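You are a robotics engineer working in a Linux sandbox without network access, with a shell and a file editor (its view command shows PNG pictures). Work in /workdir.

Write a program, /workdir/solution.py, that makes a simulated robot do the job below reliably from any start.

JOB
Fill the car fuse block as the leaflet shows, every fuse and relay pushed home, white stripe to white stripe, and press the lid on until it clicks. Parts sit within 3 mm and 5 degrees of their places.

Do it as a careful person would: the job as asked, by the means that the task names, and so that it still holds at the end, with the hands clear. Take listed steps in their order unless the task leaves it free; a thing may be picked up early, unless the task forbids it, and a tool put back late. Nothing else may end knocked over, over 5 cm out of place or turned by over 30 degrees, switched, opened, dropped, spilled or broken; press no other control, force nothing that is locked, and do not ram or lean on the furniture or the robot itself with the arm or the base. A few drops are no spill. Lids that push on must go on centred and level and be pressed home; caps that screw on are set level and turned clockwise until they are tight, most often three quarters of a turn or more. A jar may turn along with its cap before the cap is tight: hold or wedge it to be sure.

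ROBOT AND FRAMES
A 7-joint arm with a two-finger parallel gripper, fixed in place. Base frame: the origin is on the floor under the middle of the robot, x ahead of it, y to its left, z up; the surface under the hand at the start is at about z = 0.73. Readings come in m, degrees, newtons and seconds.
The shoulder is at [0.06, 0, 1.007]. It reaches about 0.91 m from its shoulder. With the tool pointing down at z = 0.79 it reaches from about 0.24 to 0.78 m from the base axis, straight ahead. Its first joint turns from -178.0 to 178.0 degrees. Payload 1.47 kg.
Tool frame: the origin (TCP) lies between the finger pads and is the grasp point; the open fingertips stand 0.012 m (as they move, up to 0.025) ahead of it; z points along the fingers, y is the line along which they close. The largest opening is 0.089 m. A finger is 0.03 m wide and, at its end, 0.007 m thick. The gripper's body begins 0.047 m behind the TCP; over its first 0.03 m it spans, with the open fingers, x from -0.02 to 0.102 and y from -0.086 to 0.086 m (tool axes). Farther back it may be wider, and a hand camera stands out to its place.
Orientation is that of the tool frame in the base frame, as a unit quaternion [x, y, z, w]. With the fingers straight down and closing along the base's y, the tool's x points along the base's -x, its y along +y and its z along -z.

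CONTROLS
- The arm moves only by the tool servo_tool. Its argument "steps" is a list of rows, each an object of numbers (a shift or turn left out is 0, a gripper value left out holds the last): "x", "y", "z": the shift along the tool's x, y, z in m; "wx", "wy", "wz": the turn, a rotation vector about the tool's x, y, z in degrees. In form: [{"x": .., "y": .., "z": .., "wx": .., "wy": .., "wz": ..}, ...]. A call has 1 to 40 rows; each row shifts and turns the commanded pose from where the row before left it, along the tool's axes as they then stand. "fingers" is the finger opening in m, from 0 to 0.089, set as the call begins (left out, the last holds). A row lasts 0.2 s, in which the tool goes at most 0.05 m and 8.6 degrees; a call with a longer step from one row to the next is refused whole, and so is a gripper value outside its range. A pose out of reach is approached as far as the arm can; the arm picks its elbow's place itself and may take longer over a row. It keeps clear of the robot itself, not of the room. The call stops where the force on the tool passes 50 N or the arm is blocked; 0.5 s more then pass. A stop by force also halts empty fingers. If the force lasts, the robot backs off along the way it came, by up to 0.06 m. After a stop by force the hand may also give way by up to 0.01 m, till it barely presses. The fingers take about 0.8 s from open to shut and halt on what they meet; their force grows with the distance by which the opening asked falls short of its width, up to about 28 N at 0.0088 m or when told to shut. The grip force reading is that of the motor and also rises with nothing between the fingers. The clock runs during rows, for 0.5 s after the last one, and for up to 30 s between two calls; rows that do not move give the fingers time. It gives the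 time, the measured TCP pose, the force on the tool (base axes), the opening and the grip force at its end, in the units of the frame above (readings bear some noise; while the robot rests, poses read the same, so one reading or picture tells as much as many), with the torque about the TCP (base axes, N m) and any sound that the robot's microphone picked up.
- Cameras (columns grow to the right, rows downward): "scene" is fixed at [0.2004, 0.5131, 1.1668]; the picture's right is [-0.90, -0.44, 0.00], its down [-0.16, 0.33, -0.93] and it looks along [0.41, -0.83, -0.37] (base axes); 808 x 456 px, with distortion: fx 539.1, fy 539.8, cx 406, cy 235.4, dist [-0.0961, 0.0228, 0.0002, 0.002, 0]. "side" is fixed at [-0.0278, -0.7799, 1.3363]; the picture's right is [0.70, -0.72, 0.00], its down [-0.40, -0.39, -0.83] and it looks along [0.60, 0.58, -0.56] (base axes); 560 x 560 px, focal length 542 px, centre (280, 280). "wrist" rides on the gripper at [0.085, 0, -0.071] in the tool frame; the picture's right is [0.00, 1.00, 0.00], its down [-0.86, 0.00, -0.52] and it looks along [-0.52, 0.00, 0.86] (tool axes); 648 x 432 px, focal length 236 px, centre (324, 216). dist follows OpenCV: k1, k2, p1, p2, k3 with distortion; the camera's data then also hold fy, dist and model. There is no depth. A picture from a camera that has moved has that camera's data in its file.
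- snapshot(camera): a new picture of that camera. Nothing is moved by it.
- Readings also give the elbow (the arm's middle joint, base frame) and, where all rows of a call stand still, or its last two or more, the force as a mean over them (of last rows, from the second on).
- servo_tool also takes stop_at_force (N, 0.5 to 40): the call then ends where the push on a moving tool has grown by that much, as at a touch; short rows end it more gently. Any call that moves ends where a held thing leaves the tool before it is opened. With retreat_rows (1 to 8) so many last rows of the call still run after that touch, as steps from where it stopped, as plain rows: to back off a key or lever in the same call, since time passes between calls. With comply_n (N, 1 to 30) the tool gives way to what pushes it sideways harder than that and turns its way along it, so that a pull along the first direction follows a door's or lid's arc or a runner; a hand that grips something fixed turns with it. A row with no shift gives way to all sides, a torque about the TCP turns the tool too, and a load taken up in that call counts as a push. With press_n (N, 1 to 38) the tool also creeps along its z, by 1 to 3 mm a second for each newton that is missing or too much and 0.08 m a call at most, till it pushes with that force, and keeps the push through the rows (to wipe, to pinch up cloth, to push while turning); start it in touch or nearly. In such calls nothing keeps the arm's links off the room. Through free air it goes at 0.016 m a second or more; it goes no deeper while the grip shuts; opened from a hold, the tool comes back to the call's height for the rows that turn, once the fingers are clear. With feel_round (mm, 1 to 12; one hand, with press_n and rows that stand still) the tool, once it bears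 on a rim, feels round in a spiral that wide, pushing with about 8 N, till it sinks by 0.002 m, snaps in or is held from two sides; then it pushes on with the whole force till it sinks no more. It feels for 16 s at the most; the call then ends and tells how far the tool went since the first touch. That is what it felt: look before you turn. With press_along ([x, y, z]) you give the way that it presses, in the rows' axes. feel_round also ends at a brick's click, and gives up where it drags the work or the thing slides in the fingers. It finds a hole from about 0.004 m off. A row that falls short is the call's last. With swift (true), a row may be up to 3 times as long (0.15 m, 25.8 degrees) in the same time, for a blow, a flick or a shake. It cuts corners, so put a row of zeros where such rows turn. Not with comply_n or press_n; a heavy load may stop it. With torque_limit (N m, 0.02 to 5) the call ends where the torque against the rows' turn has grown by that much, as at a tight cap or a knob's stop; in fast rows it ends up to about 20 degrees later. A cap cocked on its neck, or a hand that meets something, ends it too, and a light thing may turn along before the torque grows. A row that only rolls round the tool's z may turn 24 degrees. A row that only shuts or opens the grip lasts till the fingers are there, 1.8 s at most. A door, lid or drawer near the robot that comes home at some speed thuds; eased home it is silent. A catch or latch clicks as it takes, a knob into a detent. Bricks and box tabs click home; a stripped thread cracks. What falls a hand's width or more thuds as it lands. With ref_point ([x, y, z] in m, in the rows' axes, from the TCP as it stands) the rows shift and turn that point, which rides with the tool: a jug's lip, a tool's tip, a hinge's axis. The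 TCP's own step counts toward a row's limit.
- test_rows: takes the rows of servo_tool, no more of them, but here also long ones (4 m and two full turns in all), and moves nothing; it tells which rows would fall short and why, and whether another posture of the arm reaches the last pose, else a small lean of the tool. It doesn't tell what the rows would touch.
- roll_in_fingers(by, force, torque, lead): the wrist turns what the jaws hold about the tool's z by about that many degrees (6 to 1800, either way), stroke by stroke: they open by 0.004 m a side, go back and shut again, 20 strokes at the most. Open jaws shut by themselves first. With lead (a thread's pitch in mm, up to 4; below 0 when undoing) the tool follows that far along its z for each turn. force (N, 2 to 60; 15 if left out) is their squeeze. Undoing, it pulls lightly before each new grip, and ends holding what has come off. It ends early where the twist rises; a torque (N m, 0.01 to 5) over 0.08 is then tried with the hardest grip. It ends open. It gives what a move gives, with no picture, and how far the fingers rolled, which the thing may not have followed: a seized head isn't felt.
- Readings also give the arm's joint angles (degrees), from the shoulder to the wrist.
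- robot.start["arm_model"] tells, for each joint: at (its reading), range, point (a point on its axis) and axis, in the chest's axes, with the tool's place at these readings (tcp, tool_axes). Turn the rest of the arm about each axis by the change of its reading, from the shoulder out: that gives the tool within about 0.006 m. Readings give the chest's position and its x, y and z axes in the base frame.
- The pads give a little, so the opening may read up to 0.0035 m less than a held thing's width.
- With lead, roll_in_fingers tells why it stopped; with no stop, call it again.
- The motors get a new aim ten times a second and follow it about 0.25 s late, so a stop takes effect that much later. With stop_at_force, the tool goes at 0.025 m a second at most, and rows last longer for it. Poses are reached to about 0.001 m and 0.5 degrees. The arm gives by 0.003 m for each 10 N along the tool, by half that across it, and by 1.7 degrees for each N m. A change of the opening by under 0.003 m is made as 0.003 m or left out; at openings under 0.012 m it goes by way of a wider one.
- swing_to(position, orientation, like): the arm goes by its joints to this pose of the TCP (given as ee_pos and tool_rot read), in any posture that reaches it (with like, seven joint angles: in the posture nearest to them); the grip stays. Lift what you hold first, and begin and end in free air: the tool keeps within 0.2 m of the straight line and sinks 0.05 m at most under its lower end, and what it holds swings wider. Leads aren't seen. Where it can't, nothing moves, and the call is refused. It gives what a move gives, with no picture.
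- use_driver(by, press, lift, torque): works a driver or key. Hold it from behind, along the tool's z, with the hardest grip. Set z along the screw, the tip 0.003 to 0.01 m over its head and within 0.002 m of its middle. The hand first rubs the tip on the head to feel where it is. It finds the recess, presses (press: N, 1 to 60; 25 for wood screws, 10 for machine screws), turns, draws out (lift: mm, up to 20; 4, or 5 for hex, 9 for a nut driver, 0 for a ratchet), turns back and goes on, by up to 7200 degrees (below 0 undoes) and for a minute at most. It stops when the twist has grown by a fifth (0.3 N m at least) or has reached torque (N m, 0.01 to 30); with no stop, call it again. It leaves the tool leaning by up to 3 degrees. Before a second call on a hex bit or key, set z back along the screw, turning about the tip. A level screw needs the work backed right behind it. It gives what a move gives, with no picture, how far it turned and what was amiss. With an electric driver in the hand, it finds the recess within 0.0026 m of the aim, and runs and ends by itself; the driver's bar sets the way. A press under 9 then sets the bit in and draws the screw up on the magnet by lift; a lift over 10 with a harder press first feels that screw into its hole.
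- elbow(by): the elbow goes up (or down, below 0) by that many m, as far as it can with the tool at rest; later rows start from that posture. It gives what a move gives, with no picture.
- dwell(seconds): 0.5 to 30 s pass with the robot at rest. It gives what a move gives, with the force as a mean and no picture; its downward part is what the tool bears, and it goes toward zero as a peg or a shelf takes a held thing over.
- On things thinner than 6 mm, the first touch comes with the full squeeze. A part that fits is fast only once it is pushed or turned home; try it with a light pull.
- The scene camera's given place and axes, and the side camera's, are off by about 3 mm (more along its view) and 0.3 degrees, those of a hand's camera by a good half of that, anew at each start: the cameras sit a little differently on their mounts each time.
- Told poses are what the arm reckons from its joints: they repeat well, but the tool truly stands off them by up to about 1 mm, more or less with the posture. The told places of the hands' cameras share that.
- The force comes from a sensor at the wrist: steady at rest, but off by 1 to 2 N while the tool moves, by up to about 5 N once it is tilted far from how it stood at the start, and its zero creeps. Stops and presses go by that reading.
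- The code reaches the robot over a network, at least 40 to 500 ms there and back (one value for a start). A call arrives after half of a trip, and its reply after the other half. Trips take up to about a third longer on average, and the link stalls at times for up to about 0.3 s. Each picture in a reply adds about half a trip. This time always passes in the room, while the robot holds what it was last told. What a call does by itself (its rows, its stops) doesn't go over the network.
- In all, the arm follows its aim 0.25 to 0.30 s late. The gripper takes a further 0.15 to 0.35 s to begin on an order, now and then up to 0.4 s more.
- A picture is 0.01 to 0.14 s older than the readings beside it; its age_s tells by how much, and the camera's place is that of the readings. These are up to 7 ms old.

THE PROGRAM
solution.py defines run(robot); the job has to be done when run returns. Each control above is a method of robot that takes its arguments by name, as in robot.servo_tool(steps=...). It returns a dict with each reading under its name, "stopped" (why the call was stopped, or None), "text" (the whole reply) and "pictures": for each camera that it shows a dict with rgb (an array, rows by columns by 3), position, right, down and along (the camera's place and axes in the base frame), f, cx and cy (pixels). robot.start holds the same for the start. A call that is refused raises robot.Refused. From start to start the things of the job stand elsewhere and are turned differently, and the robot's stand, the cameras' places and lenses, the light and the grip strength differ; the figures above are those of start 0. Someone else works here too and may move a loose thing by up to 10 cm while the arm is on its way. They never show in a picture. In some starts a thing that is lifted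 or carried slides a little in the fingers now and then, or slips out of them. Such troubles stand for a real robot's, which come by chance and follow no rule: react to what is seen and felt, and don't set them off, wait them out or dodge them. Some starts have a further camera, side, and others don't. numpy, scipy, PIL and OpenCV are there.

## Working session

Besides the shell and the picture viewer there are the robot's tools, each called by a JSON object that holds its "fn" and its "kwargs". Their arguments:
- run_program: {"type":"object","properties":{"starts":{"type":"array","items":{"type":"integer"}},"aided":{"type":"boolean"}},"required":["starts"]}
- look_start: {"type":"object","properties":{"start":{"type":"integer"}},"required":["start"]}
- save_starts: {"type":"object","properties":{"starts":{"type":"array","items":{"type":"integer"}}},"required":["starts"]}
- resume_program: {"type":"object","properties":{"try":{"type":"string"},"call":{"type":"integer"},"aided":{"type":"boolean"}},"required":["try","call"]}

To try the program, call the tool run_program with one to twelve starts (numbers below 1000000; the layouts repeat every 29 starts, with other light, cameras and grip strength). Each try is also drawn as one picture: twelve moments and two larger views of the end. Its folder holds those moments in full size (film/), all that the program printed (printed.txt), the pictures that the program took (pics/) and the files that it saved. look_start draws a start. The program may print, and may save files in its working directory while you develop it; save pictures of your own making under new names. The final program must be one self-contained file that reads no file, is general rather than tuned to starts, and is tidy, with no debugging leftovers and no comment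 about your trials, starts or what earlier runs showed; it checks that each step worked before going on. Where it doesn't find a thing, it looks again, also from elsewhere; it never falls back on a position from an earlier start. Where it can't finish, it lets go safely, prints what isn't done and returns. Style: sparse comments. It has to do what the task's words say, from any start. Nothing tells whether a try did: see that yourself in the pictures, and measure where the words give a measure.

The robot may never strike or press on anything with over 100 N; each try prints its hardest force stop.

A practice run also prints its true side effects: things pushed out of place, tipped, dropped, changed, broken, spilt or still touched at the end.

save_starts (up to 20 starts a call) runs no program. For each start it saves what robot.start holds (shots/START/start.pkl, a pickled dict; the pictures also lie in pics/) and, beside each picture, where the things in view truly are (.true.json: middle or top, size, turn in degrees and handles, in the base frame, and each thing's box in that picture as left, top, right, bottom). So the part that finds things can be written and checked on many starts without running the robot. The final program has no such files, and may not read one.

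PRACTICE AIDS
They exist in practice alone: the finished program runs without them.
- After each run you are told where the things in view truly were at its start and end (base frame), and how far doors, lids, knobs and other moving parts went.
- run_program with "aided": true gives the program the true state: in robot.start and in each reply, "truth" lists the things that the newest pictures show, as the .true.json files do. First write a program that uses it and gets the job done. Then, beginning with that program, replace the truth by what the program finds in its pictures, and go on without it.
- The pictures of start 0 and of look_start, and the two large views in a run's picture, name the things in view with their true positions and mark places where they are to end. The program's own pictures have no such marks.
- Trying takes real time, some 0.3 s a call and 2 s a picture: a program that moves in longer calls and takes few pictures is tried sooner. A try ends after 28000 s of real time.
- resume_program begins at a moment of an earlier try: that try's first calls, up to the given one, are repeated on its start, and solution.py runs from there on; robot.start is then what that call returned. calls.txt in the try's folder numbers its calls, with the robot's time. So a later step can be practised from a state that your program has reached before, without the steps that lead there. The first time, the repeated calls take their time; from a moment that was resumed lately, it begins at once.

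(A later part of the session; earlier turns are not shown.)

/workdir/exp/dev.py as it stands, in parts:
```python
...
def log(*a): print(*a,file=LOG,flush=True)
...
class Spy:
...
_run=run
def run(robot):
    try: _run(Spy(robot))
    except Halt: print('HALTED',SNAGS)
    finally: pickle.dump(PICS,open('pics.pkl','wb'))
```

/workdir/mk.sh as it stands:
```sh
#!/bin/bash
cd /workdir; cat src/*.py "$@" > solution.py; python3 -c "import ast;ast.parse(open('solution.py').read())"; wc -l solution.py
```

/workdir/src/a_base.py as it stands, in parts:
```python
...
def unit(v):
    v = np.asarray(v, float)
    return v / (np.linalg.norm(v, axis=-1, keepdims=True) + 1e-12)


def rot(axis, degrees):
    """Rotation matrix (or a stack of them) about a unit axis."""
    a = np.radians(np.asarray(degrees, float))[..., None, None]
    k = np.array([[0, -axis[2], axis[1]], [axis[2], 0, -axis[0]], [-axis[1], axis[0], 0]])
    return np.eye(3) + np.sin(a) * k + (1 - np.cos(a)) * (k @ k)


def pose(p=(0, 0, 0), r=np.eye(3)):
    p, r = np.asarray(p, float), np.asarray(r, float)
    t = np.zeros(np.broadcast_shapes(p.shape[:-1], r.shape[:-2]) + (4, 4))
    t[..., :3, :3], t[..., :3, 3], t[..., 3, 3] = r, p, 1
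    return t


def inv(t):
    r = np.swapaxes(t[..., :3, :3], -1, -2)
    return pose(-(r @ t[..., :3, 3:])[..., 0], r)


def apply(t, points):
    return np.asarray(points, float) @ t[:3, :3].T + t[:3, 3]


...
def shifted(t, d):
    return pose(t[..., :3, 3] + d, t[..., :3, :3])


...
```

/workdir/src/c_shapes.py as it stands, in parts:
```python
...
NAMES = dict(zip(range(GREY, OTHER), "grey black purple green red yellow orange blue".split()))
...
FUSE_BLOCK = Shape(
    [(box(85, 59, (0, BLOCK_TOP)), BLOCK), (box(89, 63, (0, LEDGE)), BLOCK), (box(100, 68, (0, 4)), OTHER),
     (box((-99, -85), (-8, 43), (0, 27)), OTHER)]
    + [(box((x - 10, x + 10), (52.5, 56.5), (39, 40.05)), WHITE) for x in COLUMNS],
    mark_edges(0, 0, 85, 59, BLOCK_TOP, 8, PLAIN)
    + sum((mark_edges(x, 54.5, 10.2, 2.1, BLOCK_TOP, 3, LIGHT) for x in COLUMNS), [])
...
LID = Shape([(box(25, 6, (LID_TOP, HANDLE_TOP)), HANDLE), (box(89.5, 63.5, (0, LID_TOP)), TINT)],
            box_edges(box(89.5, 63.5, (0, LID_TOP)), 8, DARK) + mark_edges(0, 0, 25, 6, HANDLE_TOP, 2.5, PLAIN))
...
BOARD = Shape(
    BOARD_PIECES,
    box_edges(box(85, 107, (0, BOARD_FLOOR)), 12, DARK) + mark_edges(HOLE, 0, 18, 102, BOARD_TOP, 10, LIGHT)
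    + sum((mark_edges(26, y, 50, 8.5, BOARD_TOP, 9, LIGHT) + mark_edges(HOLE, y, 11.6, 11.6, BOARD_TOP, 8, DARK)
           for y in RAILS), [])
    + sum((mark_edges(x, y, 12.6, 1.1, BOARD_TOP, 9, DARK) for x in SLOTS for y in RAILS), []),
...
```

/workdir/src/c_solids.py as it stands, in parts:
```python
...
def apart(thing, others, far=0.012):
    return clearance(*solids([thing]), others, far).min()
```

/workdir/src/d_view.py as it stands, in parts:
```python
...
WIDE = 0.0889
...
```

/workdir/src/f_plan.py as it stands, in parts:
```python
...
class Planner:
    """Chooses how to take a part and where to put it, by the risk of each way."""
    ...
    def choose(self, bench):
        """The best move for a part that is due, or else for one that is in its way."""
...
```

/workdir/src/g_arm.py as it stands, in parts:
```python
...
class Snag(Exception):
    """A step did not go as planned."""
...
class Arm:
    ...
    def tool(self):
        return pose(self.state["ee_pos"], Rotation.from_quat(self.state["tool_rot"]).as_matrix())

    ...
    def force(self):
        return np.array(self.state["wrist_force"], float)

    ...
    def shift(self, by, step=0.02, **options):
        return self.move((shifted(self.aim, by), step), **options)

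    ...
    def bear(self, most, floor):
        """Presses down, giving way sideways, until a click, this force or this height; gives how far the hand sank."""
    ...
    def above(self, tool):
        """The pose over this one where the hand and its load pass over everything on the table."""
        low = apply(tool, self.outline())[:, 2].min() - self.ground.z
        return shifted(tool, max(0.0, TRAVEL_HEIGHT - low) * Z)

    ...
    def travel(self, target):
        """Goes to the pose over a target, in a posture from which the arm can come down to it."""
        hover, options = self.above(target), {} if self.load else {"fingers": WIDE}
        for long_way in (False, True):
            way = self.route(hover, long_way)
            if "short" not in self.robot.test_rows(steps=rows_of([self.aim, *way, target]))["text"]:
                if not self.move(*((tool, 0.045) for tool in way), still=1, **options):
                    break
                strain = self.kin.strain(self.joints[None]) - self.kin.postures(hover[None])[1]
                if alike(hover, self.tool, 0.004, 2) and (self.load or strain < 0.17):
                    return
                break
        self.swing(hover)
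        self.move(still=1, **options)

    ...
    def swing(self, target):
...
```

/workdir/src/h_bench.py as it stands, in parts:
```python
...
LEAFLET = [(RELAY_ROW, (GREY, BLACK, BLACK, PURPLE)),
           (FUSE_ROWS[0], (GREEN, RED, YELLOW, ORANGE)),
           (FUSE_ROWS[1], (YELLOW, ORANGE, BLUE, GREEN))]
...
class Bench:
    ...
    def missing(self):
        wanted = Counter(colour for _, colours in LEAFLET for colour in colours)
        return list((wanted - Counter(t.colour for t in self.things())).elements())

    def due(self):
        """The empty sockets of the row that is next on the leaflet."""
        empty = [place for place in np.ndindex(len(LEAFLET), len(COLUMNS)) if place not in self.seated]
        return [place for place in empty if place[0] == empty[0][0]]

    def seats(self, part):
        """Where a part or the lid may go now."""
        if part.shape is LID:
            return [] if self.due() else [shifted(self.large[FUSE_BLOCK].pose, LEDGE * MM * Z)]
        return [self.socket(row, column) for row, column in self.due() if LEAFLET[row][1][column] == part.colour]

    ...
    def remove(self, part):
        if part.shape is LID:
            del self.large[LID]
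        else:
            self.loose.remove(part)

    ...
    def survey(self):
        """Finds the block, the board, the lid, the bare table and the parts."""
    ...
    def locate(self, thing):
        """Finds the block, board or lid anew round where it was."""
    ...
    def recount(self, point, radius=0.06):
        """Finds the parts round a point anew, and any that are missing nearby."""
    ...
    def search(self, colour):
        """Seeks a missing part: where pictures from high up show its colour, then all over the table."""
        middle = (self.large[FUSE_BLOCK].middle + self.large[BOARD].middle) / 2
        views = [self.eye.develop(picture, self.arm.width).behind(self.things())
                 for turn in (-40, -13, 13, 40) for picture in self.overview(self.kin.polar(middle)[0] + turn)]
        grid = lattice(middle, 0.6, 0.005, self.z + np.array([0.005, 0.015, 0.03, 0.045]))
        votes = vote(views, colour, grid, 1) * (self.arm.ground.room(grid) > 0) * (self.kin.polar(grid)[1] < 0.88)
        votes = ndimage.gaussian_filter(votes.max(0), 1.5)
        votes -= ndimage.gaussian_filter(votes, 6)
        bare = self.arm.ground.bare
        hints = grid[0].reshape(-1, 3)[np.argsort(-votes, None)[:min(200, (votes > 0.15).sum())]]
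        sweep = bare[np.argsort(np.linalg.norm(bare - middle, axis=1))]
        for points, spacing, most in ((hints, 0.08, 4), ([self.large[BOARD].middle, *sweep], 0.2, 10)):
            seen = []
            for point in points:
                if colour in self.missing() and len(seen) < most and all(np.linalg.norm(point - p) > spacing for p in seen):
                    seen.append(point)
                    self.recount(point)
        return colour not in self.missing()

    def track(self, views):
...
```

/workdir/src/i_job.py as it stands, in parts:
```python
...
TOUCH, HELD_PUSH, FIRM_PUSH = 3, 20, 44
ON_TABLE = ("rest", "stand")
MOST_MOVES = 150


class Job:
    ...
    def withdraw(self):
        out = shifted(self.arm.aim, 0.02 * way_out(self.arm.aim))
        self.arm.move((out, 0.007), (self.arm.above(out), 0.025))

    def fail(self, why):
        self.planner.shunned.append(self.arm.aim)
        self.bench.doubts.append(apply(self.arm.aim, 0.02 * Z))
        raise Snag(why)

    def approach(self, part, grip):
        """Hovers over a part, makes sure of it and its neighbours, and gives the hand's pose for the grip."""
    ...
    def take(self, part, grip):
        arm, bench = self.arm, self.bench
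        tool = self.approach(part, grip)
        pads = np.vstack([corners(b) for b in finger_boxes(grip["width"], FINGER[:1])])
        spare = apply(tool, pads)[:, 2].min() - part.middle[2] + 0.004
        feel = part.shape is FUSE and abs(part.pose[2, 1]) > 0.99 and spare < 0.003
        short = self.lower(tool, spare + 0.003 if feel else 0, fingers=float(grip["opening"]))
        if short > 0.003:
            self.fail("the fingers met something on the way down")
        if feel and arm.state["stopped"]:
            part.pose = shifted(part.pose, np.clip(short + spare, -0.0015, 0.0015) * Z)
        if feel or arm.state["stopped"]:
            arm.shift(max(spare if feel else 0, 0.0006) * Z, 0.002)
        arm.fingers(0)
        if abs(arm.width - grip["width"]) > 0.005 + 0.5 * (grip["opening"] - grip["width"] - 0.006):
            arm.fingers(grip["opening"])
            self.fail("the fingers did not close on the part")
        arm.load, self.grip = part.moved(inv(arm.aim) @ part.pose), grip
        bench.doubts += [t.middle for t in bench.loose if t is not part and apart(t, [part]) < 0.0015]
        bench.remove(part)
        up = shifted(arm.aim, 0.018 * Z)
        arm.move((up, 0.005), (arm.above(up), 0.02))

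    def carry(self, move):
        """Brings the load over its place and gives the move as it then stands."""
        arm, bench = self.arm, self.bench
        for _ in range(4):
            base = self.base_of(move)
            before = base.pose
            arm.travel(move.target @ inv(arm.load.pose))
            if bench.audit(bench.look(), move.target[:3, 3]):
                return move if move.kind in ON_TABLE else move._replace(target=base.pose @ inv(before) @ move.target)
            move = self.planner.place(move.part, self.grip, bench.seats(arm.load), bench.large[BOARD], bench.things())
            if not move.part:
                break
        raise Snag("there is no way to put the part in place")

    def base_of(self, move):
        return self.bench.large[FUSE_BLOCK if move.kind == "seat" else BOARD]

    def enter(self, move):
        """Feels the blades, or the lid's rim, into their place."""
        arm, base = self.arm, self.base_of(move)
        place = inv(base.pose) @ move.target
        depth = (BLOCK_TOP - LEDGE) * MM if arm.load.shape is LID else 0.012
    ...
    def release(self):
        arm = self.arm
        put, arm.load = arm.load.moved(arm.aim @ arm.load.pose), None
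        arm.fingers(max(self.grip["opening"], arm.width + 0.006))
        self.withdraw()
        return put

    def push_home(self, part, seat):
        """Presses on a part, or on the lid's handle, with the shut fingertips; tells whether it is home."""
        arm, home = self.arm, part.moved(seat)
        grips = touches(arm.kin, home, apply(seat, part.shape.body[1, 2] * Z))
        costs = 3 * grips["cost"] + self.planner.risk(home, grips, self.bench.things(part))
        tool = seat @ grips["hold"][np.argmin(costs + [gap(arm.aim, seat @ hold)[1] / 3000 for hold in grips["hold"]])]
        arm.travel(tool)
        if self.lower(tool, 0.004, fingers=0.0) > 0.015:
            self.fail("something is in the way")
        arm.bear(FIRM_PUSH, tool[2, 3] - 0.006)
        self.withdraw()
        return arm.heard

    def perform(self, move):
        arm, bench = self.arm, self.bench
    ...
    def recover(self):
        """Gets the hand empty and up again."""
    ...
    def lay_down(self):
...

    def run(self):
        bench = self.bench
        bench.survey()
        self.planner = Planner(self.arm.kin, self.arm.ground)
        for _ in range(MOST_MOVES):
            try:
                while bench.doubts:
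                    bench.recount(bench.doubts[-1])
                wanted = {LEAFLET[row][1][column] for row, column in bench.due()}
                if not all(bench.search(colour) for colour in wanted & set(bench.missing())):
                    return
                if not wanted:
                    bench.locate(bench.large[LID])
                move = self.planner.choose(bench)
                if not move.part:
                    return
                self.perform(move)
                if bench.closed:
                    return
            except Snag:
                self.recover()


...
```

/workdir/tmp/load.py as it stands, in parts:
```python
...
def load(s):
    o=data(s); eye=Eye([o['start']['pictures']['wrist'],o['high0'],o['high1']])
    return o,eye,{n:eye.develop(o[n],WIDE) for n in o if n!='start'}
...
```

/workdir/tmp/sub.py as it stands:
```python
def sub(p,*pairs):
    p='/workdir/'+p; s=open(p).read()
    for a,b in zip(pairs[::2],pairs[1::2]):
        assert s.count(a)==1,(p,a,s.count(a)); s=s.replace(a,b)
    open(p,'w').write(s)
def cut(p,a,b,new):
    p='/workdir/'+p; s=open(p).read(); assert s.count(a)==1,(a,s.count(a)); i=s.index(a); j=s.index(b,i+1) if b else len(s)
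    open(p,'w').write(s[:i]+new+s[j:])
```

```bash
cd /workdir && tmp/G 018_start0 'SNAG|REPLACE|feel_round|MOVE (drag|rest|hole)' 150; n=$(grep -n "MOVE.*lid" runs/018_start0/log.txt | head -1 | cut -d: -f1); tmp/L 018_start0 $n $((n+50)) 170 | grep -v "pic "
```

```text
262: 428.6 enter<perform {p: 20, fr: 5} [646.5 -293.9 801.5] F [-0.9 0.2 7.5] w 8.3 SANK: [-0.0008, -0.0013, -0.0125] heard: snap
325:MOVE rest 2.96 <green [499.6 -140.3 741.1] t113 y-17> lean 13,-10 w29 g0.26 -> [616.2 128.5 734.5]
347:SNAG the part slipped out
413:MOVE rest 3.47 <red [604.6 -125.2 742.7] t87 y-20> lean 3,0 w34 g0.57 -> [616.2 128.5 734.5]
422:SNAG the part slipped out
581:MOVE rest 2.86 <blue [731. -14.7 737.3] t100 y65> lean 0,-10 w29 g0.26 -> [616.2 128.5 734.5]
613: 1025.9 enter<perform {p: 3, fr: 5} [604.5 -48.4 782.1] F [-0.1 -0.6 2.7] w 29.1 SANK: [0.0028, -0.001, -0.0125]
642:MOVE rest 3.06 <green [738.1 -110.4 733.7] t87 y-134> lean -3,0 w29 g0.37 -> [616.2 128.5 734.5]
675: 1125.9 enter<perform {p: 3, fr: 5} [596.4 -46.6 782.6] F [-0.3 -0.5 2.3] w 29.1 SANK: [-0.002, 0.0013, -0.0125]
682:SNAG things have moved
691:MOVE rest 2.84 <green [551.9 -48.6 742.7] t87 y-89> lean -3,0 w29 g0.15 -> [616.2 128.5 734.5]
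724: 1212.0 enter<perform {p: 3, fr: 5} [604.8 -48.4 781.4] F [-0.5 -0.6 2.6] w 29.1 SANK: [0.0034, -0.0003, -0.0126]
MOVE seat 0.14 <lid [ 483.4 -537.1 758. ] t0 y165> lean 0,0 w12 g0.05 -> [ 627.8 -281.9 763. ]
 1265.0 travel<approach {f: 0.0889} [ 484.1 -538. 836.8] F [-0.4 -0.2 0.2] w 88.8 [-43 52 -14 60 12 67 -42]
 1268.4 lower<take {sf: 3, f: 0.018} [ 484.1 -538. 796.6] F [ 0.1 -0.7 0.5] w 17.9 
 short 0.0
 1270.1 fingers<take {f: 0.0} [ 483.9 -538. 796.5] F [-0.3 -0.3 0.6] w 12.0 
 1272.5 take<perform [ 483.8 -537.2 891. ] F [-0.6 -0.8 -1.6] w 12.0 
 1276.0 travel<carry [ 627.8 -282.3 890.5] F [-0.8 0. -1.4] w 12.0 [-16 36 -14 79 9 65 -12]
 held <lid [ 627.9 -282.4 852.1] t0 y161> [('fuse block lid', [0.628, -0.283, 0.848], -19.0, 0, [0.819, 0.876])]
 1279.8 lower<enter {sf: 3} [ 627.5 -282.4 843.5] F [-0.9 -0.2 -0.9] w 12.0 
 short 0.0
 held <lid [ 627.9 -282.3 805.2] t0 y161> [('fuse block lid', [0.628, -0.282, 0.801], -19.0, 0, [0.772, 0.829])]
 1281.5 enter<perform [ 627.5 -282.5 843.7] F [-0.9 -0.4 -1.2] w 12.0 
 1282.8 lower<enter {sf: 3} [ 628.1 -282.2 841. ] F [-0.7 -0.5 -1. ] w 12.0 stopped in row 3 
 short 10.8
 1284.1 bear<enter [ 627.6 -281.8 838. ] F [ 2.9 -1.9 -1.7] w 12.0 
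 1285.4 bear<enter [ 627.9 -281.1 834.3] F [ 1.1 -1.4 1.5] w 12.0 
 1286.6 bear<enter [ 627.9 -281.1 834.1] F [ 0.1 -0.6 7.4] w 12.0 
 1287.9 bear<enter [ 628. -281.1 834.1] F [-0.9 -0.2 12.4] w 12.0 
 1289.1 bear<enter [ 628. -281.1 834. ] F [-0.5 -0.2 17.3] w 12.0 
 1290.1 bear<enter [ 627.8 -281. 834. ] F [ 1.1 -1.1 19.2] w 12.0 
 1291.6 bear<enter [ 627.8 -281.1 834.2] F [ 1.2 -1.5 1.1] w 12.0 
 1293.4 fingers<release {f: 0.018} [ 627.9 -281.1 834.3] F [-0.2 -0.7 0.3] w 17.6 
 1295.0 withdraw<release [ 628.3 -281.6 854.2] F [-0.4 -0.2 0.2] w 17.6 
 1296.8 travel<push_home {f: 0.0889} [ 627.7 -283. 849.7] F [-0.7 -0.5 0.1] w 88.8 [-16 39 -13 81 9 60 -12]
 1298.8 lower<push_home {sf: 3, f: 0.0} [ 628.2 -282.7 843.3] F [-0.7 0. 1.1] w 0.0 stopped in row 6 
 short 0.0
 1300.0 bear<push_home [ 627.7 -282.5 843.2] F [ 0.1 -0.4 5.4] w 0.0 
 1301.3 bear<push_home [ 627.7 -282.4 843.2] F [-0.5 -0.6 10.5] w 0.0 
 1302.6 bear<push_home [ 627.6 -282.4 843.2] F [-0.5 -0.5 14.9] w 0.0 
 1303.9 bear<push_home [ 627.5 -282.4 843.1] F [-0.5 -0.5 19.4] w 0.0 
 1305.2 bear<push_home [ 627.4 -282.4 843.1] F [-0.4 -0.1 23.9] w 0.0 
 1306.5 bear<push_home [ 627.6 -282.2 842.2] F [ 0.2 0. 28.6] w 0.0 heard: snap
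 1308.3 bear<push_home [ 627.5 -282.1 842.4] F [-0.8 -0.5 0.6] w 0.0 stopped in row 4: the held thing left the tool; the commande 
 1310.0 withdraw<push_home [ 627.3 -281.9 862.5] F [-0.6 -0.4 -0.1] w 0.0 
```

View /workdir/runs/018_start0/film.png

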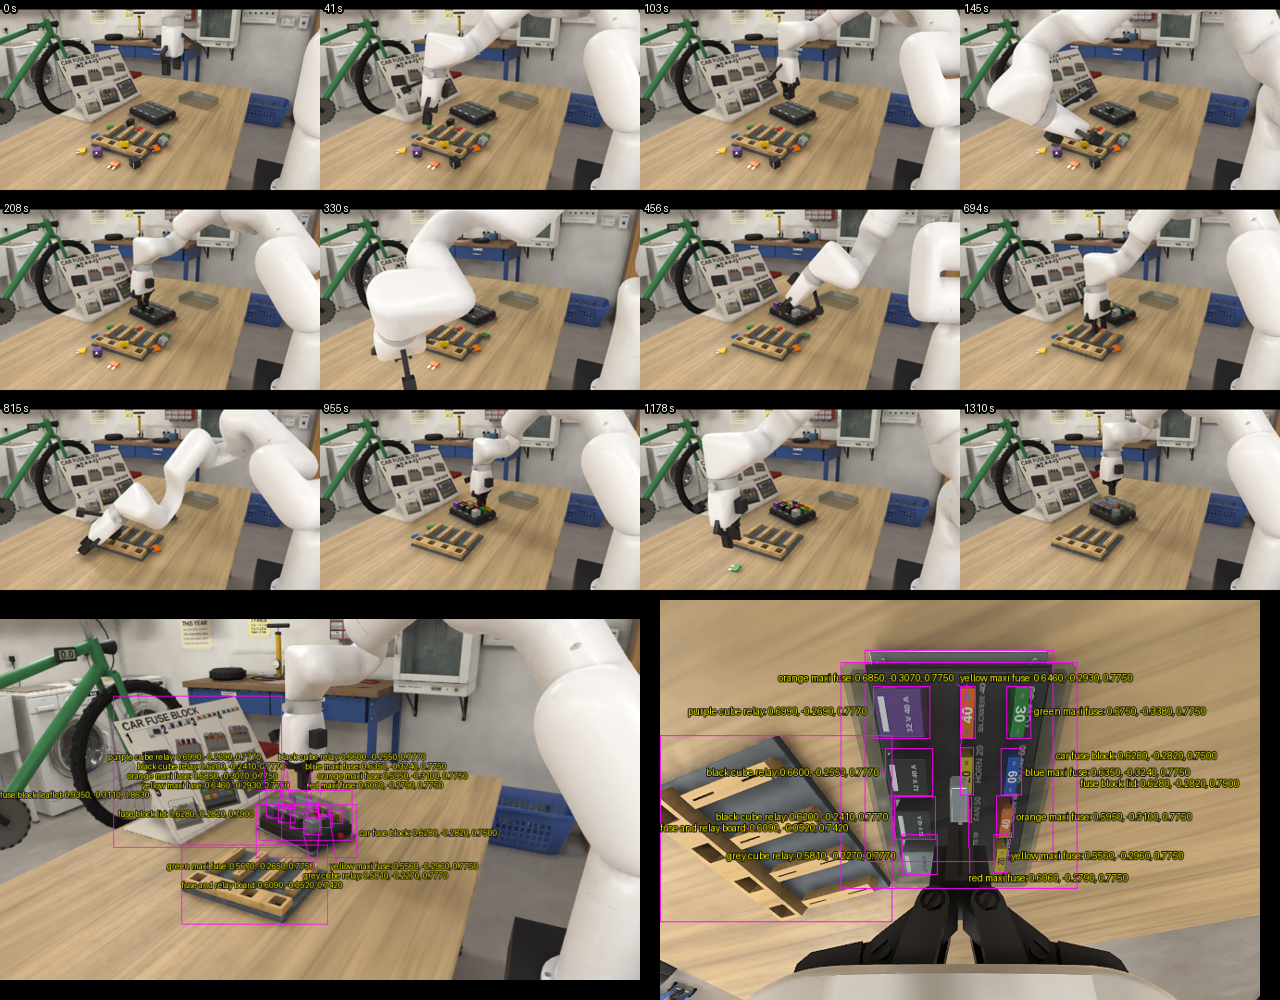

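```bash
cd /workdir && python3 - <<'E'
exec(open('tmp/sub.py').read())
sub('src/g_arm.py','np.array(self.state["wrist_force"], float)','np.array(self.state.get("mean force", self.state["wrist_force"]), float)',
'for tool in way), still=1,','for tool in way), still=2,','''        self.swing(hover)
        self.move(still=1,''','''        self.swing(hover)
        self.move(still=2,''')
sub('src/i_job.py','''        tool = self.approach(part, grip)
        pads =''','''        tool = self.approach(part, grip)
        unloaded = arm.force[2]
        pads =''',
'''        bench.remove(part)
        up = shifted(arm.aim, 0.018 * Z)
        arm.move((up, 0.005), (arm.above(up), 0.02))
''','''        bench.remove(part)
        if part.shape is not LID and apart(part, [bench.large[BOARD], bench.large[FUSE_BLOCK]]) < 0.005:
            self.ease_out(unloaded)
        up = shifted(arm.aim, 0.015 * Z)
        arm.move((up, 0.005), (arm.above(up), 0.02))

    def ease_out(self, unloaded):
        """Lifts the load a little; if its blades are wedged, so that the board comes along, rocks them loose."""
        arm = self.arm
        for attempt in range(4):
            arm.shift(0.004 * Z, 0.002, still=2)
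            if unloaded - arm.force[2] < 1.1:
                if attempt:
                    self.fail("the part was wedged")
                return
            pivot = arm.aim @ pose(apply(arm.load.pose, -0.003 * Z))
            if attempt == 3 or (arm.aim @ arm.load.pose)[2, 2] < 0.85:
                break
            hand = inv(pivot) @ arm.aim
            arm.move(*((pivot @ pose(r=rot(Y, 11 * a)) @ hand, 0.005) for a in ROCKING), stop_at_force=12)
            arm.move((pivot @ hand, 0.005))
        arm.shift(-0.004 * (attempt + 1) * Z, 0.002, stop_at_force=2 * TOUCH)
        self.release()
        self.fail("the part is stuck")
''',
'MOST_MOVES = 150\n','ROCKING = (1, 2, 3, 2, 1, 0, -1, -2, -3, -2, -1)\nPATIENCE = 24\n',
'''        arm.bear(FIRM_PUSH, tool[2, 3] - 0.006)
        self.withdraw()
        return arm.heard
''','''        arm.bear(FIRM_PUSH, tool[2, 3] - 0.006)
        flush = part.shape is not LID and abs((arm.tool - tool)[2, 3]) < 0.0016
        self.withdraw()
        return arm.heard or flush
''')
cut('src/i_job.py','    def run(self):',None,'''    def step(self):
        """Clears up what is in doubt and makes the next move."""
        bench = self.bench
        for _ in range(12):
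            if bench.doubts:
                bench.recount(bench.doubts[-1])
        wanted = {LEAFLET[row][1][column] for row, column in bench.due()}
        for colour in wanted & set(bench.missing()):
            bench.search(colour)
        if not wanted:
            bench.locate(bench.large[LID])
        move = self.planner.choose(bench)
        if not move.part:
            bench.doubts += [part.middle for part in bench.loose if bench.seats(part)]
            raise Snag("no part that is due can be found and taken")
        self.perform(move)

    def work(self):
        bench = self.bench
        bench.survey()
        self.planner = Planner(self.arm.kin, self.arm.ground)
        tries, reason = Counter(), Snag("no move brought a part nearer to its place")
        while not bench.closed:
            tries[len(bench.seated)] += 1
            if tries[len(bench.seated)] > PATIENCE:
                raise reason
            try:
                self.step()
            except Snag as snag:
                reason = snag
                self.recover()

    def stand_clear(self):
        arm = self.arm
        with contextlib.suppress(Snag):
            if arm.load:
                self.lay_down()
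            arm.shift(0.06 * Z + 0.06 * unit(arm.kin.shoulder - arm.aim[:3, 3]), fingers=WIDE)

    def undone(self):
        parts = [f"{NAMES[colour]} {'fuse' if row else 'relay'}" for row, (_, colours) in enumerate(LEAFLET)
                 for column, colour in enumerate(colours) if (row, column) not in self.bench.seated]
        return ", ".join(parts + ["lid"])


def run(robot):
    job = Job(robot)
    try:
        job.work()
    except (Snag, robot.Refused) as reason:
        print(f"Not fitted: {job.undone()} ({reason}).")
    job.stand_clear()
''')
sub('src/h_bench.py','''        return colour not in self.missing()
''','')
sub('exp/dev.py',"    try: _run(Spy(robot))\n","    try: _run(Spy(robot)); print(dict(Counter(SNAGS)))\n","print('HALTED',SNAGS)","print('HALTED',dict(Counter(SNAGS)))")
E
./mk.sh exp/dev.py; cat > tmp/S <<'E'
#!/bin/bash
# S runprefix : per-run summary
cd /workdir/runs; for d in $1*; do echo "$d: moves $(grep -o '^MOVE [a-z]*' $d/log.txt | cut -c6- | sort | uniq -c | tr -s ' \n' ' ') feel $(grep -c feel_round $d/log.txt) swings $(grep -c 'swing<travel' $d/log.txt) recounts $(grep -c ^RECOUNT $d/log.txt) locates $(grep -c ^LOCATE $d/log.txt)"; grep -n "SNAG\|REFUSED\|passed its limit" $d/log.txt | sed 's/  */ /g; s/SNAG //' | cut -c1-${2:-70} | tr '\n' ';'; echo; done
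E
chmod +x tmp/S
```

```text
1780 solution.py
```

{"fn": "run_program", "kwargs": {"starts": [1,9,20,6], "aided": true}}

```text
start 1: the program ran to its end; ended at 1389 s after 757 calls; force stops 0; side effects: none; picture: runs/022_start1/film.png
truly, at the start (base frame, m): car fuse block middle [0.538, -0.177, 0.75], turned 36.0 degrees; green maxi fuse middle [0.548, -0.014, 0.743], turned 167.0 degrees; red maxi fuse middle [0.614, -0.045, 0.738], turned 9.0 degrees; yellow maxi fuse middle [0.72, 0.026, 0.738], turned 91.0 degrees; orange maxi fuse middle [0.511, -0.022, 0.756], turned 99.0 degrees; yellow maxi fuse middle [0.588, 0.163, 0.734], turned 126.0 degrees; orange maxi fuse middle [0.725, -0.005, 0.74], turned -11.0 degrees; blue maxi fuse middle [0.706, 0.167, 0.734], turned -100.0 degrees; green maxi fuse middle [0.64, 0.095, 0.758], turned 75.0 degrees; grey cube relay middle [0.531, 0.161, 0.744], turned 25.0 degrees; black cube relay middle [0.469, 0.034, 0.748], turned 179.0 degrees; black cube relay middle [0.714, -0.083, 0.744], turned 132.0 degrees; purple cube relay middle [0.662, 0.003, 0.753], turned -12.0 degrees; fuse block lid middle [0.585, -0.425, 0.758], turned -88.0 degrees; fuse and relay board middle [0.607, 0.048, 0.742], turned -90.0 degrees
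truly, at the end (base frame, m): car fuse block middle [0.538, -0.177, 0.75], turned 36.0 degrees; green maxi fuse middle [0.611, -0.17, 0.775], turned -144.0 degrees; red maxi fuse middle [0.524, -0.193, 0.775], turned 36.0 degrees; yellow maxi fuse middle [0.51, -0.245, 0.775], turned -144.0 degrees; orange maxi fuse middle [0.592, -0.144, 0.776], turned -144.0 degrees; yellow maxi fuse middle [0.558, -0.169, 0.775], turned -144.0 degrees; orange maxi fuse middle [0.544, -0.22, 0.775], turned -144.0 degrees; blue maxi fuse middle [0.577, -0.195, 0.774], turned -144.0 degrees; green maxi fuse middle [0.49, -0.218, 0.774], turned -144.0 degrees; grey cube relay middle [0.466, -0.185, 0.777], turned -144.0 degrees; black cube relay middle [0.5, -0.16, 0.777], turned -144.0 degrees; black cube relay middle [0.534, -0.135, 0.777], turned -144.0 degrees; purple cube relay middle [0.567, -0.11, 0.777], turned -144.0 degrees; fuse block lid middle [0.538, -0.177, 0.79], turned 36.0 degrees; fuse and relay board middle [0.607, 0.052, 0.742], turned -91.0 degrees; fuse block leaflet middle [0.89, -0.139, 0.863], turned -90.0 degrees
{'no move brought a part nearer to its place': 1, 'the part slipped out': 1}

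start 9: the program ran to its end; ended at 1696 s after 937 calls; force stops 2, the hardest at 62 N; side effects: none; picture: runs/022_start9/film.png
truly, at the start (base frame, m): car fuse block middle [0.507, -0.292, 0.75], turned 1.0 degrees; green maxi fuse middle [0.662, 0.026, 0.743], turned 108.0 degrees; red maxi fuse middle [0.743, 0.035, 0.734], turned 39.0 degrees; yellow maxi fuse middle [0.495, 0.094, 0.738], turned -97.0 degrees; orange maxi fuse middle [0.605, 0.015, 0.743], turned -175.0 degrees; yellow maxi fuse middle [0.668, -0.064, 0.743], turned -13.0 degrees; orange maxi fuse middle [0.735, -0.095, 0.734], turned -45.0 degrees; blue maxi fuse middle [0.588, -0.122, 0.734], turned -144.0 degrees; green maxi fuse middle [0.549, 0.029, 0.75], turned 90.0 degrees; grey cube relay middle [0.554, 0.129, 0.744], turned 43.0 degrees; black cube relay middle [0.649, 0.119, 0.744], turned -34.0 degrees; black cube relay middle [0.713, 0.11, 0.744], turned -9.0 degrees; purple cube relay middle [0.489, -0.02, 0.746], turned 178.0 degrees; fuse block lid middle [0.609, -0.519, 0.758], turned 63.0 degrees
truly, at the end (base frame, m): car fuse block middle [0.507, -0.292, 0.75], turned 1.0 degrees; green maxi fuse middle [0.571, -0.329, 0.775], turned -179.0 degrees; red maxi fuse middle [0.486, -0.297, 0.775], turned 1.0 degrees; yellow maxi fuse middle [0.528, -0.297, 0.776], turned 1.0 degrees; orange maxi fuse middle [0.487, -0.33, 0.775], turned 1.0 degrees; yellow maxi fuse middle [0.444, -0.331, 0.775], turned -179.0 degrees; orange maxi fuse middle [0.57, -0.296, 0.775], turned -179.0 degrees; blue maxi fuse middle [0.528, -0.33, 0.775], turned 1.0 degrees; green maxi fuse middle [0.444, -0.298, 0.775], turned 1.0 degrees; grey cube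 relay middle [0.443, -0.257, 0.777], turned -179.0 degrees; black cube relay middle [0.527, -0.256, 0.777], turned -178.0 degrees; black cube relay middle [0.485, -0.256, 0.777], turned -179.0 degrees; purple cube relay middle [0.569, -0.255, 0.777], turned -179.0 degrees; fuse block lid middle [0.507, -0.292, 0.79], turned 1.0 degrees; fuse and relay board middle [0.607, -0.002, 0.742], turned -90.0 degrees
{'no move brought a part nearer to its place': 1, 'the fingers did not close on the part': 2, 'the part slipped out': 3}

start 20: the program ran to its end; ended at 1344 s after 732 calls; force stops 1, the hardest at 50 N; side effects: fb fuse2 is still touched; picture: runs/022_start20/film.png
truly, at the start (base frame, m): car fuse block middle [0.495, -0.222, 0.75], turned 169.0 degrees; green maxi fuse middle [0.647, 0.117, 0.734], turned -114.0 degrees; red maxi fuse middle [0.622, -0.011, 0.759], turned -180.0 degrees; yellow maxi fuse middle [0.606, 0.104, 0.734], turned -143.0 degrees; orange maxi fuse middle [0.603, -0.075, 0.743], turned 178.0 degrees; yellow maxi fuse middle [0.634, 0.03, 0.751], turned -180.0 degrees; orange maxi fuse middle [0.732, -0.013, 0.734], turned -178.0 degrees; blue maxi fuse middle [0.508, 0.119, 0.734], turned -77.0 degrees; green maxi fuse middle [0.549, -0.033, 0.743], turned 154.0 degrees; grey cube relay middle [0.698, 0.108, 0.744], turned -109.0 degrees; black cube relay middle [0.487, 0.011, 0.749], turned 160.0 degrees; black cube relay middle [0.691, 0.06, 0.761], turned 90.0 degrees; purple cube relay middle [0.564, 0.03, 0.761], turned 3.0 degrees; fuse block lid middle [0.621, -0.433, 0.758], turned 20.0 degrees; fuse and relay board middle [0.607, -0.002, 0.742], turned -90.0 degrees
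truly, at the end (base frame, m): car fuse block middle [0.495, -0.222, 0.75], turned 169.0 degrees; green maxi fuse middle [0.558, -0.229, 0.775], turned 169.0 degrees; red maxi fuse middle [0.516, -0.221, 0.775], turned 169.0 degrees; yellow maxi fuse middle [0.546, 0.008, 0.842], turned -83.0 degrees; orange maxi fuse middle [0.572, -0.086, 0.742], turned 180.0 degrees; yellow maxi fuse middle [0.573, 0.022, 0.743], turned -173.0 degrees; orange maxi fuse middle [0.434, -0.204, 0.775], turned 169.0 degrees; blue maxi fuse middle [0.508, 0.119, 0.734], turned -77.0 degrees; green maxi fuse middle [0.515, -0.04, 0.743], turned 169.0 degrees; grey cube relay middle [0.55, -0.27, 0.777], turned -12.0 degrees; black cube relay middle [0.508, -0.261, 0.777], turned -12.0 degrees; black cube relay middle [0.467, -0.253, 0.777], turned -12.0 degrees; purple cube relay middle [0.426, -0.245, 0.777], turned -11.0 degrees; fuse block lid middle [0.621, -0.433, 0.758], turned 20.0 degrees; fuse and relay board middle [0.575, 0.0, 0.742], turned -89.0 degrees; fuse block leaflet middle [0.915, -0.258, 0.863], turned -96.0 degrees
HALTED {'no move brought a part nearer to its place': 1, 'the part is stuck': 2, 'the part was wedged': 1, 'something is in the way': 2, 'a pose is out of reach': 3, 'the part does not go in': 4}

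start 6: the program ran to its end; ended at 2600 s after 1612 calls; force stops 1, the hardest at 50 N; side effects: none; picture: runs/022_start6/film.png
truly, at the start (base frame, m): car fuse block middle [0.523, 0.232, 0.75], turned 57.0 degrees; green maxi fuse middle [0.437, 0.326, 0.74], turned -6.0 degrees; red maxi fuse middle [0.447, 0.619, 0.734], turned 161.0 degrees; yellow maxi fuse middle [0.586, 0.529, 0.734], turned -48.0 degrees; orange maxi fuse middle [0.516, 0.498, 0.743], turned -133.0 degrees; yellow maxi fuse middle [0.29, 0.487, 0.734], turned -9.0 degrees; orange maxi fuse middle [0.624, 0.43, 0.734], turned -171.0 degrees; blue maxi fuse middle [0.395, 0.48, 0.759], turned -50.0 degrees; green maxi fuse middle [0.518, 0.363, 0.737], turned -158.0 degrees; grey cube relay middle [0.442, 0.527, 0.761], turned 135.0 degrees; black cube relay middle [0.337, 0.514, 0.744], turned -86.0 degrees; black cube relay middle [0.482, 0.566, 0.761], turned 135.0 degrees; purple cube relay middle [0.397, 0.553, 0.744], turned 19.0 degrees; fuse block lid middle [0.761, 0.129, 0.758], turned 136.0 degrees; fuse and relay board middle [0.466, 0.463, 0.742], turned -45.0 degrees
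truly, at the end (base frame, m): car fuse block middle [0.523, 0.232, 0.75], turned 57.0 degrees; green maxi fuse middle [0.589, 0.264, 0.775], turned 57.0 degrees; red maxi fuse middle [0.516, 0.211, 0.775], turned 57.0 degrees; yellow maxi fuse middle [0.587, 0.531, 0.734], turned -46.0 degrees; orange maxi fuse middle [0.476, 0.537, 0.746], turned -115.0 degrees; yellow maxi fuse middle [0.539, 0.247, 0.775], turned 57.0 degrees; orange maxi fuse middle [0.562, 0.282, 0.775], turned 57.0 degrees; blue maxi fuse middle [0.566, 0.229, 0.775], turned -123.0 degrees; green maxi fuse middle [0.493, 0.176, 0.775], turned 57.0 degrees; grey cube relay middle [0.459, 0.198, 0.777], turned -123.0 degrees; black cube relay middle [0.482, 0.234, 0.777], turned -123.0 degrees; black cube relay middle [0.504, 0.269, 0.777], turned -123.0 degrees; purple cube relay middle [0.527, 0.304, 0.777], turned -123.0 degrees; fuse block lid middle [0.761, 0.129, 0.758], turned 136.0 degrees; fuse and relay board middle [0.475, 0.476, 0.747], turned -25.0 degrees
HALTED {'no move brought a part nearer to its place': 1, 'the part was wedged': 1, 'things have moved': 1}
```

```bash
cd /workdir; tmp/S 022
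```

```text
022_start1: moves  5 drag 6 rest 13 seat 6 slot 4 stand  feel 4 swings 10 recounts 7 locates 3
30:no move brought a part nearer to its place;541:the part slipped out;
022_start20: moves  1 rest 11 seat 8 slot 2 stand  feel 8 swings 7 recounts 18 locates 2
30:no move brought a part nearer to its place;223:the part is stuck;254:the part is stuck;285:the part was wedged;332:something is in the way;376:something is in the way;388: REFUSED swing_to <genexpr><swing it found no way there; nothing m;389: REFUSED swing_to <genexpr><swing it found no way there; nothing m;390: REFUSED swing_to <genexpr><swing it found no way there; nothing m;391: REFUSED swing_to <genexpr><swing it found no way there; nothing m;392:a pose is out of reach;490:the part does not go in;580:the part does not go in;584:a pose is out of reach;587:a pose is out of reach;635: 1052.0 bear<push_home [ 555.9 -228.1 816.3] F [-0.4 0.4 0.6] w 0.;742:the part does not go in;788:the part does not go in;
022_start6: moves  5 rest 12 seat 7 slot 2 stand  feel 4 swings 15 recounts 101 locates 3
30:no move brought a part nearer to its place;98: 141.2 bear<push_home [458.6 198.5 819.9] F [0.2 0.3 0.2] w 0.0 sto;448:the part was wedged;719:things have moved;1257: REFUSED swing_to <genexpr><swing it found no way there; nothing ;
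022_start9: moves  2 drag 6 rest 13 seat 9 slot 5 stand  feel 3 swings 12 recounts 24 locates 3
31:no move brought a part nearer to its place;39:the fingers did not close on the part;445:the part slipped out;582: 1028.5 bear<push_home [ 569.4 -295.4 816.3] F [-0.1 0.3 1.1] w 0.;714:the fingers did not close on the part;735:the part slipped out;869: 1515.2 lower<drag {'stop_at_force': 3, 'fingers': 0.0} [607.4 22.;891:the part slipped out;
```

```bash
cd /workdir; tmp/L 022_start20 200 224 130 | grep -v "pic \|short"; tmp/L 022_start20 272 286 130 | grep -v "pic \|short"; tmp/L 022_start20 300 333 190 | grep -v "pic \|short"
```

```text
 294.7 bear<push_home [ 507.4 -261. 823.3] F [ 1.9 -0.1 25.4] w 0.0 
 295.7 bear<push_home [ 507.5 -260.9 819.5] F [ 2.6 -2.3 25.1] w 0.0 heard: snap
 296.9 bear<push_home [ 508.3 -260. 819.7] F [-0.2 -0.1 1.2] w 0.0 
 298.3 withdraw<push_home [ 508.9 -260.4 849.8] F [ 0.4 -0.1 0.1] w 0.0 
MOVE seat 0.11 <red [621.5 -10.3 758.6] t0 y0> lean 0,0 w9 g0.06 -> [ 516.3 -221.1 770. ]
 306.0 travel<approach {f: 0.0889} [623.1 -9.9 849.5] F [ 0.4 -0.3 0. ] w 88.5 [ 38 33 -46 102 29 56 -19]
 309.8 lower<take {sf: 3, f: 0.0149} [623.2 -9.7 785.8] F [ 0.3 -0.4 0.1] w 14.4 
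 311.0 fingers<take {f: 0.0} [623.1 -10. 785.6] F [ 0.3 -0.5 0.2] w 9.0 
 312.6 ease_out<take [622.5 -9.7 788.5] F [ 0.2 -0.2 -2.7] w 8.6 
 318.5 ease_out<take {sf: 12} [629.8 -9.7 790.8] F [-0.7 -0.1 5.9] w 9.0 
 319.5 ease_out<take [622.7 -10.1 791.3] F [ 1.5 -0.6 2.8] w 9.0 
 321.1 ease_out<take [622.2 -10.3 792.1] F [ 0.5 0. -2.3] w 9.0 
 326.3 ease_out<take {sf: 12} [627.8 -9.5 793. ] F [ 0.4 -0.1 -2.4] w 9.0 
 327.3 ease_out<take [620.5 -9.7 793.9] F [ 0.1 -0.2 -2.4] w 9.0 
 328.9 ease_out<take [621.7 -9.2 797.6] F [ 0.3 -0.3 -2.6] w 9.0 
 334.0 ease_out<take {sf: 12} [627.8 -9.5 797.1] F [ 0.6 0. -2.6] w 8.6 
 335.0 ease_out<take [621.2 -9.1 798.4] F [ 0.7 -0.5 -2.8] w 8.6 
 336.8 ease_out<take [621.2 -9.5 801.9] F [ 0.2 -0.3 -2.5] w 8.6 
 338.9 ease_out<take {sf: 6} [621.9 -10.1 793.5] F [ 0.3 -0.4 -1.8] w 8.6 stopped in row 8 
 340.4 fingers<release {f: 0.0149} [621.8 -10.1 793.5] F [ 0.3 -0.2 -0.1] w 14.4 
 342.0 withdraw<release [620.5 -10.4 850.6] F [ 0.4 -0.3 0.2] w 14.4 
SNAG the part is stuck
 343.6 withdraw<recover [620. -10.1 870.5] F [ 0.5 -0.4 0.3] w 14.4 
 420.6 lower<take {sf: 3, f: 0.0149} [625.8 -9.1 796.5] F [ 0.2 -0.4 0.1] w 14.8 
 421.8 fingers<take {f: 0.0} [625.9 -9.2 796.6] F [ 0.3 -0.6 0. ] w 8.6 
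 423.4 ease_out<take [626.4 -9.3 799.7] F [ 0.1 -0.5 -2.7] w 8.6 
 427.0 ease_out<take {sf: 12} [629.5 -8.8 797.1] F [ 0.7 -0.7 -2.7] w 8.6 
 428.1 ease_out<take [623.3 -8.9 800.2] F [ 0.1 -0.7 -2.8] w 8.6 
 429.6 ease_out<take [623.4 -9. 804.6] F [ 0.1 -0.6 -2.8] w 8.6 
 433.3 ease_out<take {sf: 12} [627.7 -8.5 801. ] F [ 0.8 -0.5 -2.7] w 8.6 
 434.6 ease_out<take [622. -9. 804.8] F [ 0.4 -0.5 -2.6] w 8.6 
 436.2 ease_out<take [622.2 -8.8 808.3] F [ 0.3 -0.5 -2.6] w 8.6 
 440.0 ease_out<take {sf: 12} [628.2 -8. 806.6] F [ 0.6 -0.2 -0.2] w 8.6 
 441.2 ease_out<take [621.6 -9.6 809.2] F [ 0.4 -0.7 0. ] w 8.6 
 442.8 ease_out<take [621.7 -9.3 813.3] F [ 0.2 -0.6 -0.1] w 8.6 
SNAG the part was wedged
 444.4 withdraw<recover [620.2 -9.9 869.9] F [ 0.1 -0.4 -0.3] w 8.6 
 tracked <board [589.2 -1.8 742.2] t0 y-87> [ 0.4 -6.5 0. ][0. 0. 0.2]
RECOUNT [571.5 238.9 757.6] old [] new [<red [566.7 224.8 733.9] t87 y31>] missing []
 473.4 travel<face {f: 0.0889} [619.6 -28.9 839.9] F [ 0.3 -0.8 0.3] w 88.5 [ 26 28 -29 106 4 48 82]
 477.8 travel<face {f: 0.0889} [634.8 -1.2 839.6] F [ 0.3 -0.5 0.3] w 88.5 [ -1 23 0 111 8 37 -36]
 482.2 travel<face {f: 0.0889} [603.8 1.1 839.8] F [ 0.4 -0.5 0.1] w 88.5 [ -17 29 17 99 -3 61 -143]
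RECOUNT [618.3 -9.8 794.1] old [<yellow [610.6 30.6 751.8] t46 y3>] new [<yellow [586.5 18.9 742.9] t87 y8>] missing []
MOVE slot 1.74 <yellow [606.1 103.7 733.9] t87 y-143> lean 57,-30 w29 g0.44 -> [507.7 -61.5 754.2]
 495.9 travel<approach {f: 0.0889} [593.2 120.4 845. ] F [ 0.7 -0.8 0.2] w 88.5 [ 50 27 -22 116 -65 53 133]
 501.2 lower<take {sf: 3, f: 0.0352} [593.2 122.1 755.9] F [ 0.4 -0.6 0.6] w 35.1 stopped in row 13 
 502.0 take<perform [593.1 122.4 757.3] F [ 0.5 -0.5 0.2] w 35.1 
 503.4 fingers<take {f: 0.0} [593.1 122.4 757.4] F [ 0.6 -0.6 0.1] w 29.3 
 505.0 ease_out<take [593.2 122.1 761.5] F [ 0.6 -0.7 0. ] w 29.3 
 507.2 take<perform [592.1 121.7 853.7] F [ 0.6 -0.7 0. ] w 29.3 
 511.4 travel<carry [531.3 -60.8 864.7] F [ 0.5 -0.5 -0.1] w 29.3 [ 0 32 -7 89 0 88 -9]
 held <yellow [508.2 -61.9 842.6] t0 y-87> [('yellow', [0.509, -0.062, 0.843], -88.0, 1, [0.825, 0.86])]
REPLACE rest 2.53 <yellow [589.2 -1.8 734.6] t0 y-87> lean -93,-3 w29 g0.44 -> [527.6 327.3 734.6]
 519.9 travel<carry [ 506.5 311.7 1032.2] F [ 0.8 -0.4 0.5] w 29.3 [ 65 15 -29 149 -174 102 6]
 held <yellow [ 524.8 324.5 1055.1] t90 y125> [('yellow', [0.525, 0.324, 1.055], 125.0, 90, [1.05, 1.059])]
 526.4 lower<perform {sf: 3} [506.4 311.3 895. ] F [ 0.7 -0.5 0. ] w 29.3 stopped in row 8: the arm was blocked (hand on something out 
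SNAG something is in the way
 528.6 withdraw<recover [ 506.1 311. 1030.9] F [ 0.7 -0.4 0. ] w 29.3 
```

```bash
cd /workdir && tmp/L 022_start6 436 449 130 | grep -v "pic \|short"; tmp/G 022_start6 'MOVE|SNAG|tracked|LOCATE' 130 | sed -n '14,45p'; tmp/G 022_start6 'RECOUNT' 250 | sed -n '20,26p'; grep -n " 311.0 s" runs/022_start20/calls.txt
```

```text
 667.2 fingers<take {f: 0.0} [394.1 479.8 785.8] F [ 0.1 0. -0.1] w 8.3 
 668.9 ease_out<take [394.3 480.2 788.8] F [ 0.1 -0.1 -2.6] w 8.3 
 674.1 ease_out<take {sf: 12} [400. 474.4 790. ] F [0.9 0.5 0.6] w 8.6 
 675.2 ease_out<take [393.3 481.7 792. ] F [-1.1 1.3 3.7] w 8.6 
 676.9 ease_out<take [395.1 479.2 793.1] F [-0.1 0.2 -1.7] w 8.6 
 682.2 ease_out<take {sf: 12} [399.5 474.8 793.3] F [-0.5 0.1 -2.7] w 8.6 
 683.3 ease_out<take [395.2 479.2 794.3] F [ 0.1 -0.4 -1.8] w 8.6 
 685.0 ease_out<take [394.5 479.7 797.6] F [ 0.5 0. -2.1] w 8.6 
 690.9 ease_out<take {sf: 12} [399. 474.8 797.9] F [0.4 1. 1.4] w 8.6 
 692.1 ease_out<take [395.2 479.6 797.7] F [ 0.3 0.3 -0.2] w 8.6 
 693.8 ease_out<take [394.8 479.6 800.4] F [ 0.1 0. -0.1] w 8.6 
SNAG the part was wedged
 696.3 withdraw<recover [394.6 480.3 870. ] F [ 0.2 0.1 -0.1] w 8.6 
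281:MOVE seat 0.11 <orange [403.9 406.8 758.2] t0 y-45> lean 0,0 w9 g0.06 -> [562.3 282.4 770. ]
307:MOVE rest 2.85 <green [518. 362.5 736.8] t98 y-158> lean 8,0 w29 g0.26 -> [277.9 538.5 734.2]
322:MOVE slot 1.71 <green [276.2 534.4 734.2] t90 y-22> lean 60,-30 w29 g0.37 -> [403.9 406.8 753.8]
342:MOVE seat 0.11 <green [403.9 406.8 758.2] t0 y-45> lean 0,0 w9 g0.06 -> [494. 176.5 770. ]
367:MOVE rest 2.93 <red [447.9 619.8 733.5] t87 y161> lean -13,-10 w29 g0.28 -> [277.9 538.5 734.2]
386:MOVE slot 1.71 <red [276.2 534.4 734.2] t90 y-22> lean 60,-30 w29 g0.37 -> [403.9 406.8 753.8]
406:MOVE seat 0.11 <red [403.9 406.8 758.2] t0 y-45> lean 0,0 w9 g0.06 -> [516.8 211.8 770. ]
432:MOVE seat 0.11 <blue [395.1 479.9 758.2] t0 y131> lean 0,0 w9 g0.06 -> [567.3 229.1 770. ]
448:SNAG the part was wedged
465:LOCATE <board [471.8 476.4 741.8] t0 y-26> [-5.4 13.2 0. ][0. 0. 19.1]
466: tracked <board [471.8 476.4 741.8] t0 y-26> [-5.4 13.2 0. ][0. 0. 19.1]
531: tracked <board [468.9 478. 741.8] t0 y-26> [-3.3 0.2 0. ][0. 0. 0.2]
539: tracked <board [473.3 476.7 741.8] t0 y-26> [4.5 0.7 0. ][0. 0. 0.2]
573: tracked <board [469.8 475.5 741.8] t0 y-27> [-2.6 -2.5 0. ][0. 0. -1.1]
588: tracked <lid [763.9 130.5 758. ] t0 y-44> [0.6 3.5 0. ][0. 0. 0.5]
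590:MOVE slot 1.72 <blue [284.2 515.5 733.5] t87 y-37> lean 57,-30 w29 g0.44 -> [428.6 402.3 753.8]
598: tracked <board [474.2 475.1 741.8] t0 y-26> [4. 1.6 0. ][0. 0. 0.6]
607: tracked <board [471.9 473.3 741.8] t0 y-28> [-1.2 -2.7 0. ][0. 0. -1.5]
635: tracked <board [471.1 477.8 741.8] t0 y-26> [-2.9 3.7 0. ][0. 0. 1.4]
650: tracked <board [471.4 481.4 741.8] t0 y-24> [-1.3 3.4 0. ][0. 0. 1.8]
658: tracked <lid [760.9 127.9 758. ] t0 y-45> [-0.4 -3.9 0. ][0. 0. -0.8]
666: tracked <board [473.6 478.5 741.8] t0 y-25> [3.1 -1.7 0. ][0. 0. -1.2]
681: tracked <board [471.7 475.2 741.8] t0 y-27> [-0.3 -3.9 0. ][0. 0. -1.8]
713:MOVE seat 0.11 <blue [424.6 403.3 758.2] t0 y-28> lean 0,0 w9 g0.06 -> [567.3 229.1 770. ]
717: tracked <board [473.1 477.6 741.8] t0 y-26> [0.2 2.9 0. ][0. 0. 1.3]
719:SNAG things have moved
756: tracked <board [471.6 481.5 741.8] t0 y-24> [-3.1 2.8 0. ][0. 0. 1.5]
771: tracked <board [473.3 478.2 741.8] t0 y-26> [2.9 -2.3 0. ][0. 0. -1.3]
819: tracked <lid [764.1 131.2 758. ] t0 y-45> [-0. 4.6 0. ][0. 0. -0.2]
821:MOVE rest 2.78 <blue [411. 371.9 739.1] t109 y-14> lean 19,0 w29 g0.15 -> [288.4 512.3 734.2]
831: tracked <board [475.3 473.7 741.8] t0 y-27> [3.8 -3.1 0. ][0. 0. -1.2]
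851: tracked <board [470.7 476.2 741.8] t0 y-27> [-5.2 0.1 0. ][0. 0. 0.4]
659:RECOUNT [634.6 345.1 729.8] old [] new [] missing ['yellow']
667:RECOUNT [273.7 418.8 729.8] old [] new [] missing ['yellow']
674:RECOUNT [594. 133.1 729.8] old [] new [] missing ['yellow']
682:RECOUNT [336.9 621.2 729.8] old [] new [] missing ['yellow']
691:RECOUNT [542.3 663.4 729.8] old [] new [] missing ['yellow']
698:RECOUNT [816.7 260.5 729.8] old [] new [] missing ['yellow']
705:RECOUNT [526.8 -57.3 729.8] old [] new [] missing ['yellow']
188:188 311.0 s servo_tool
```

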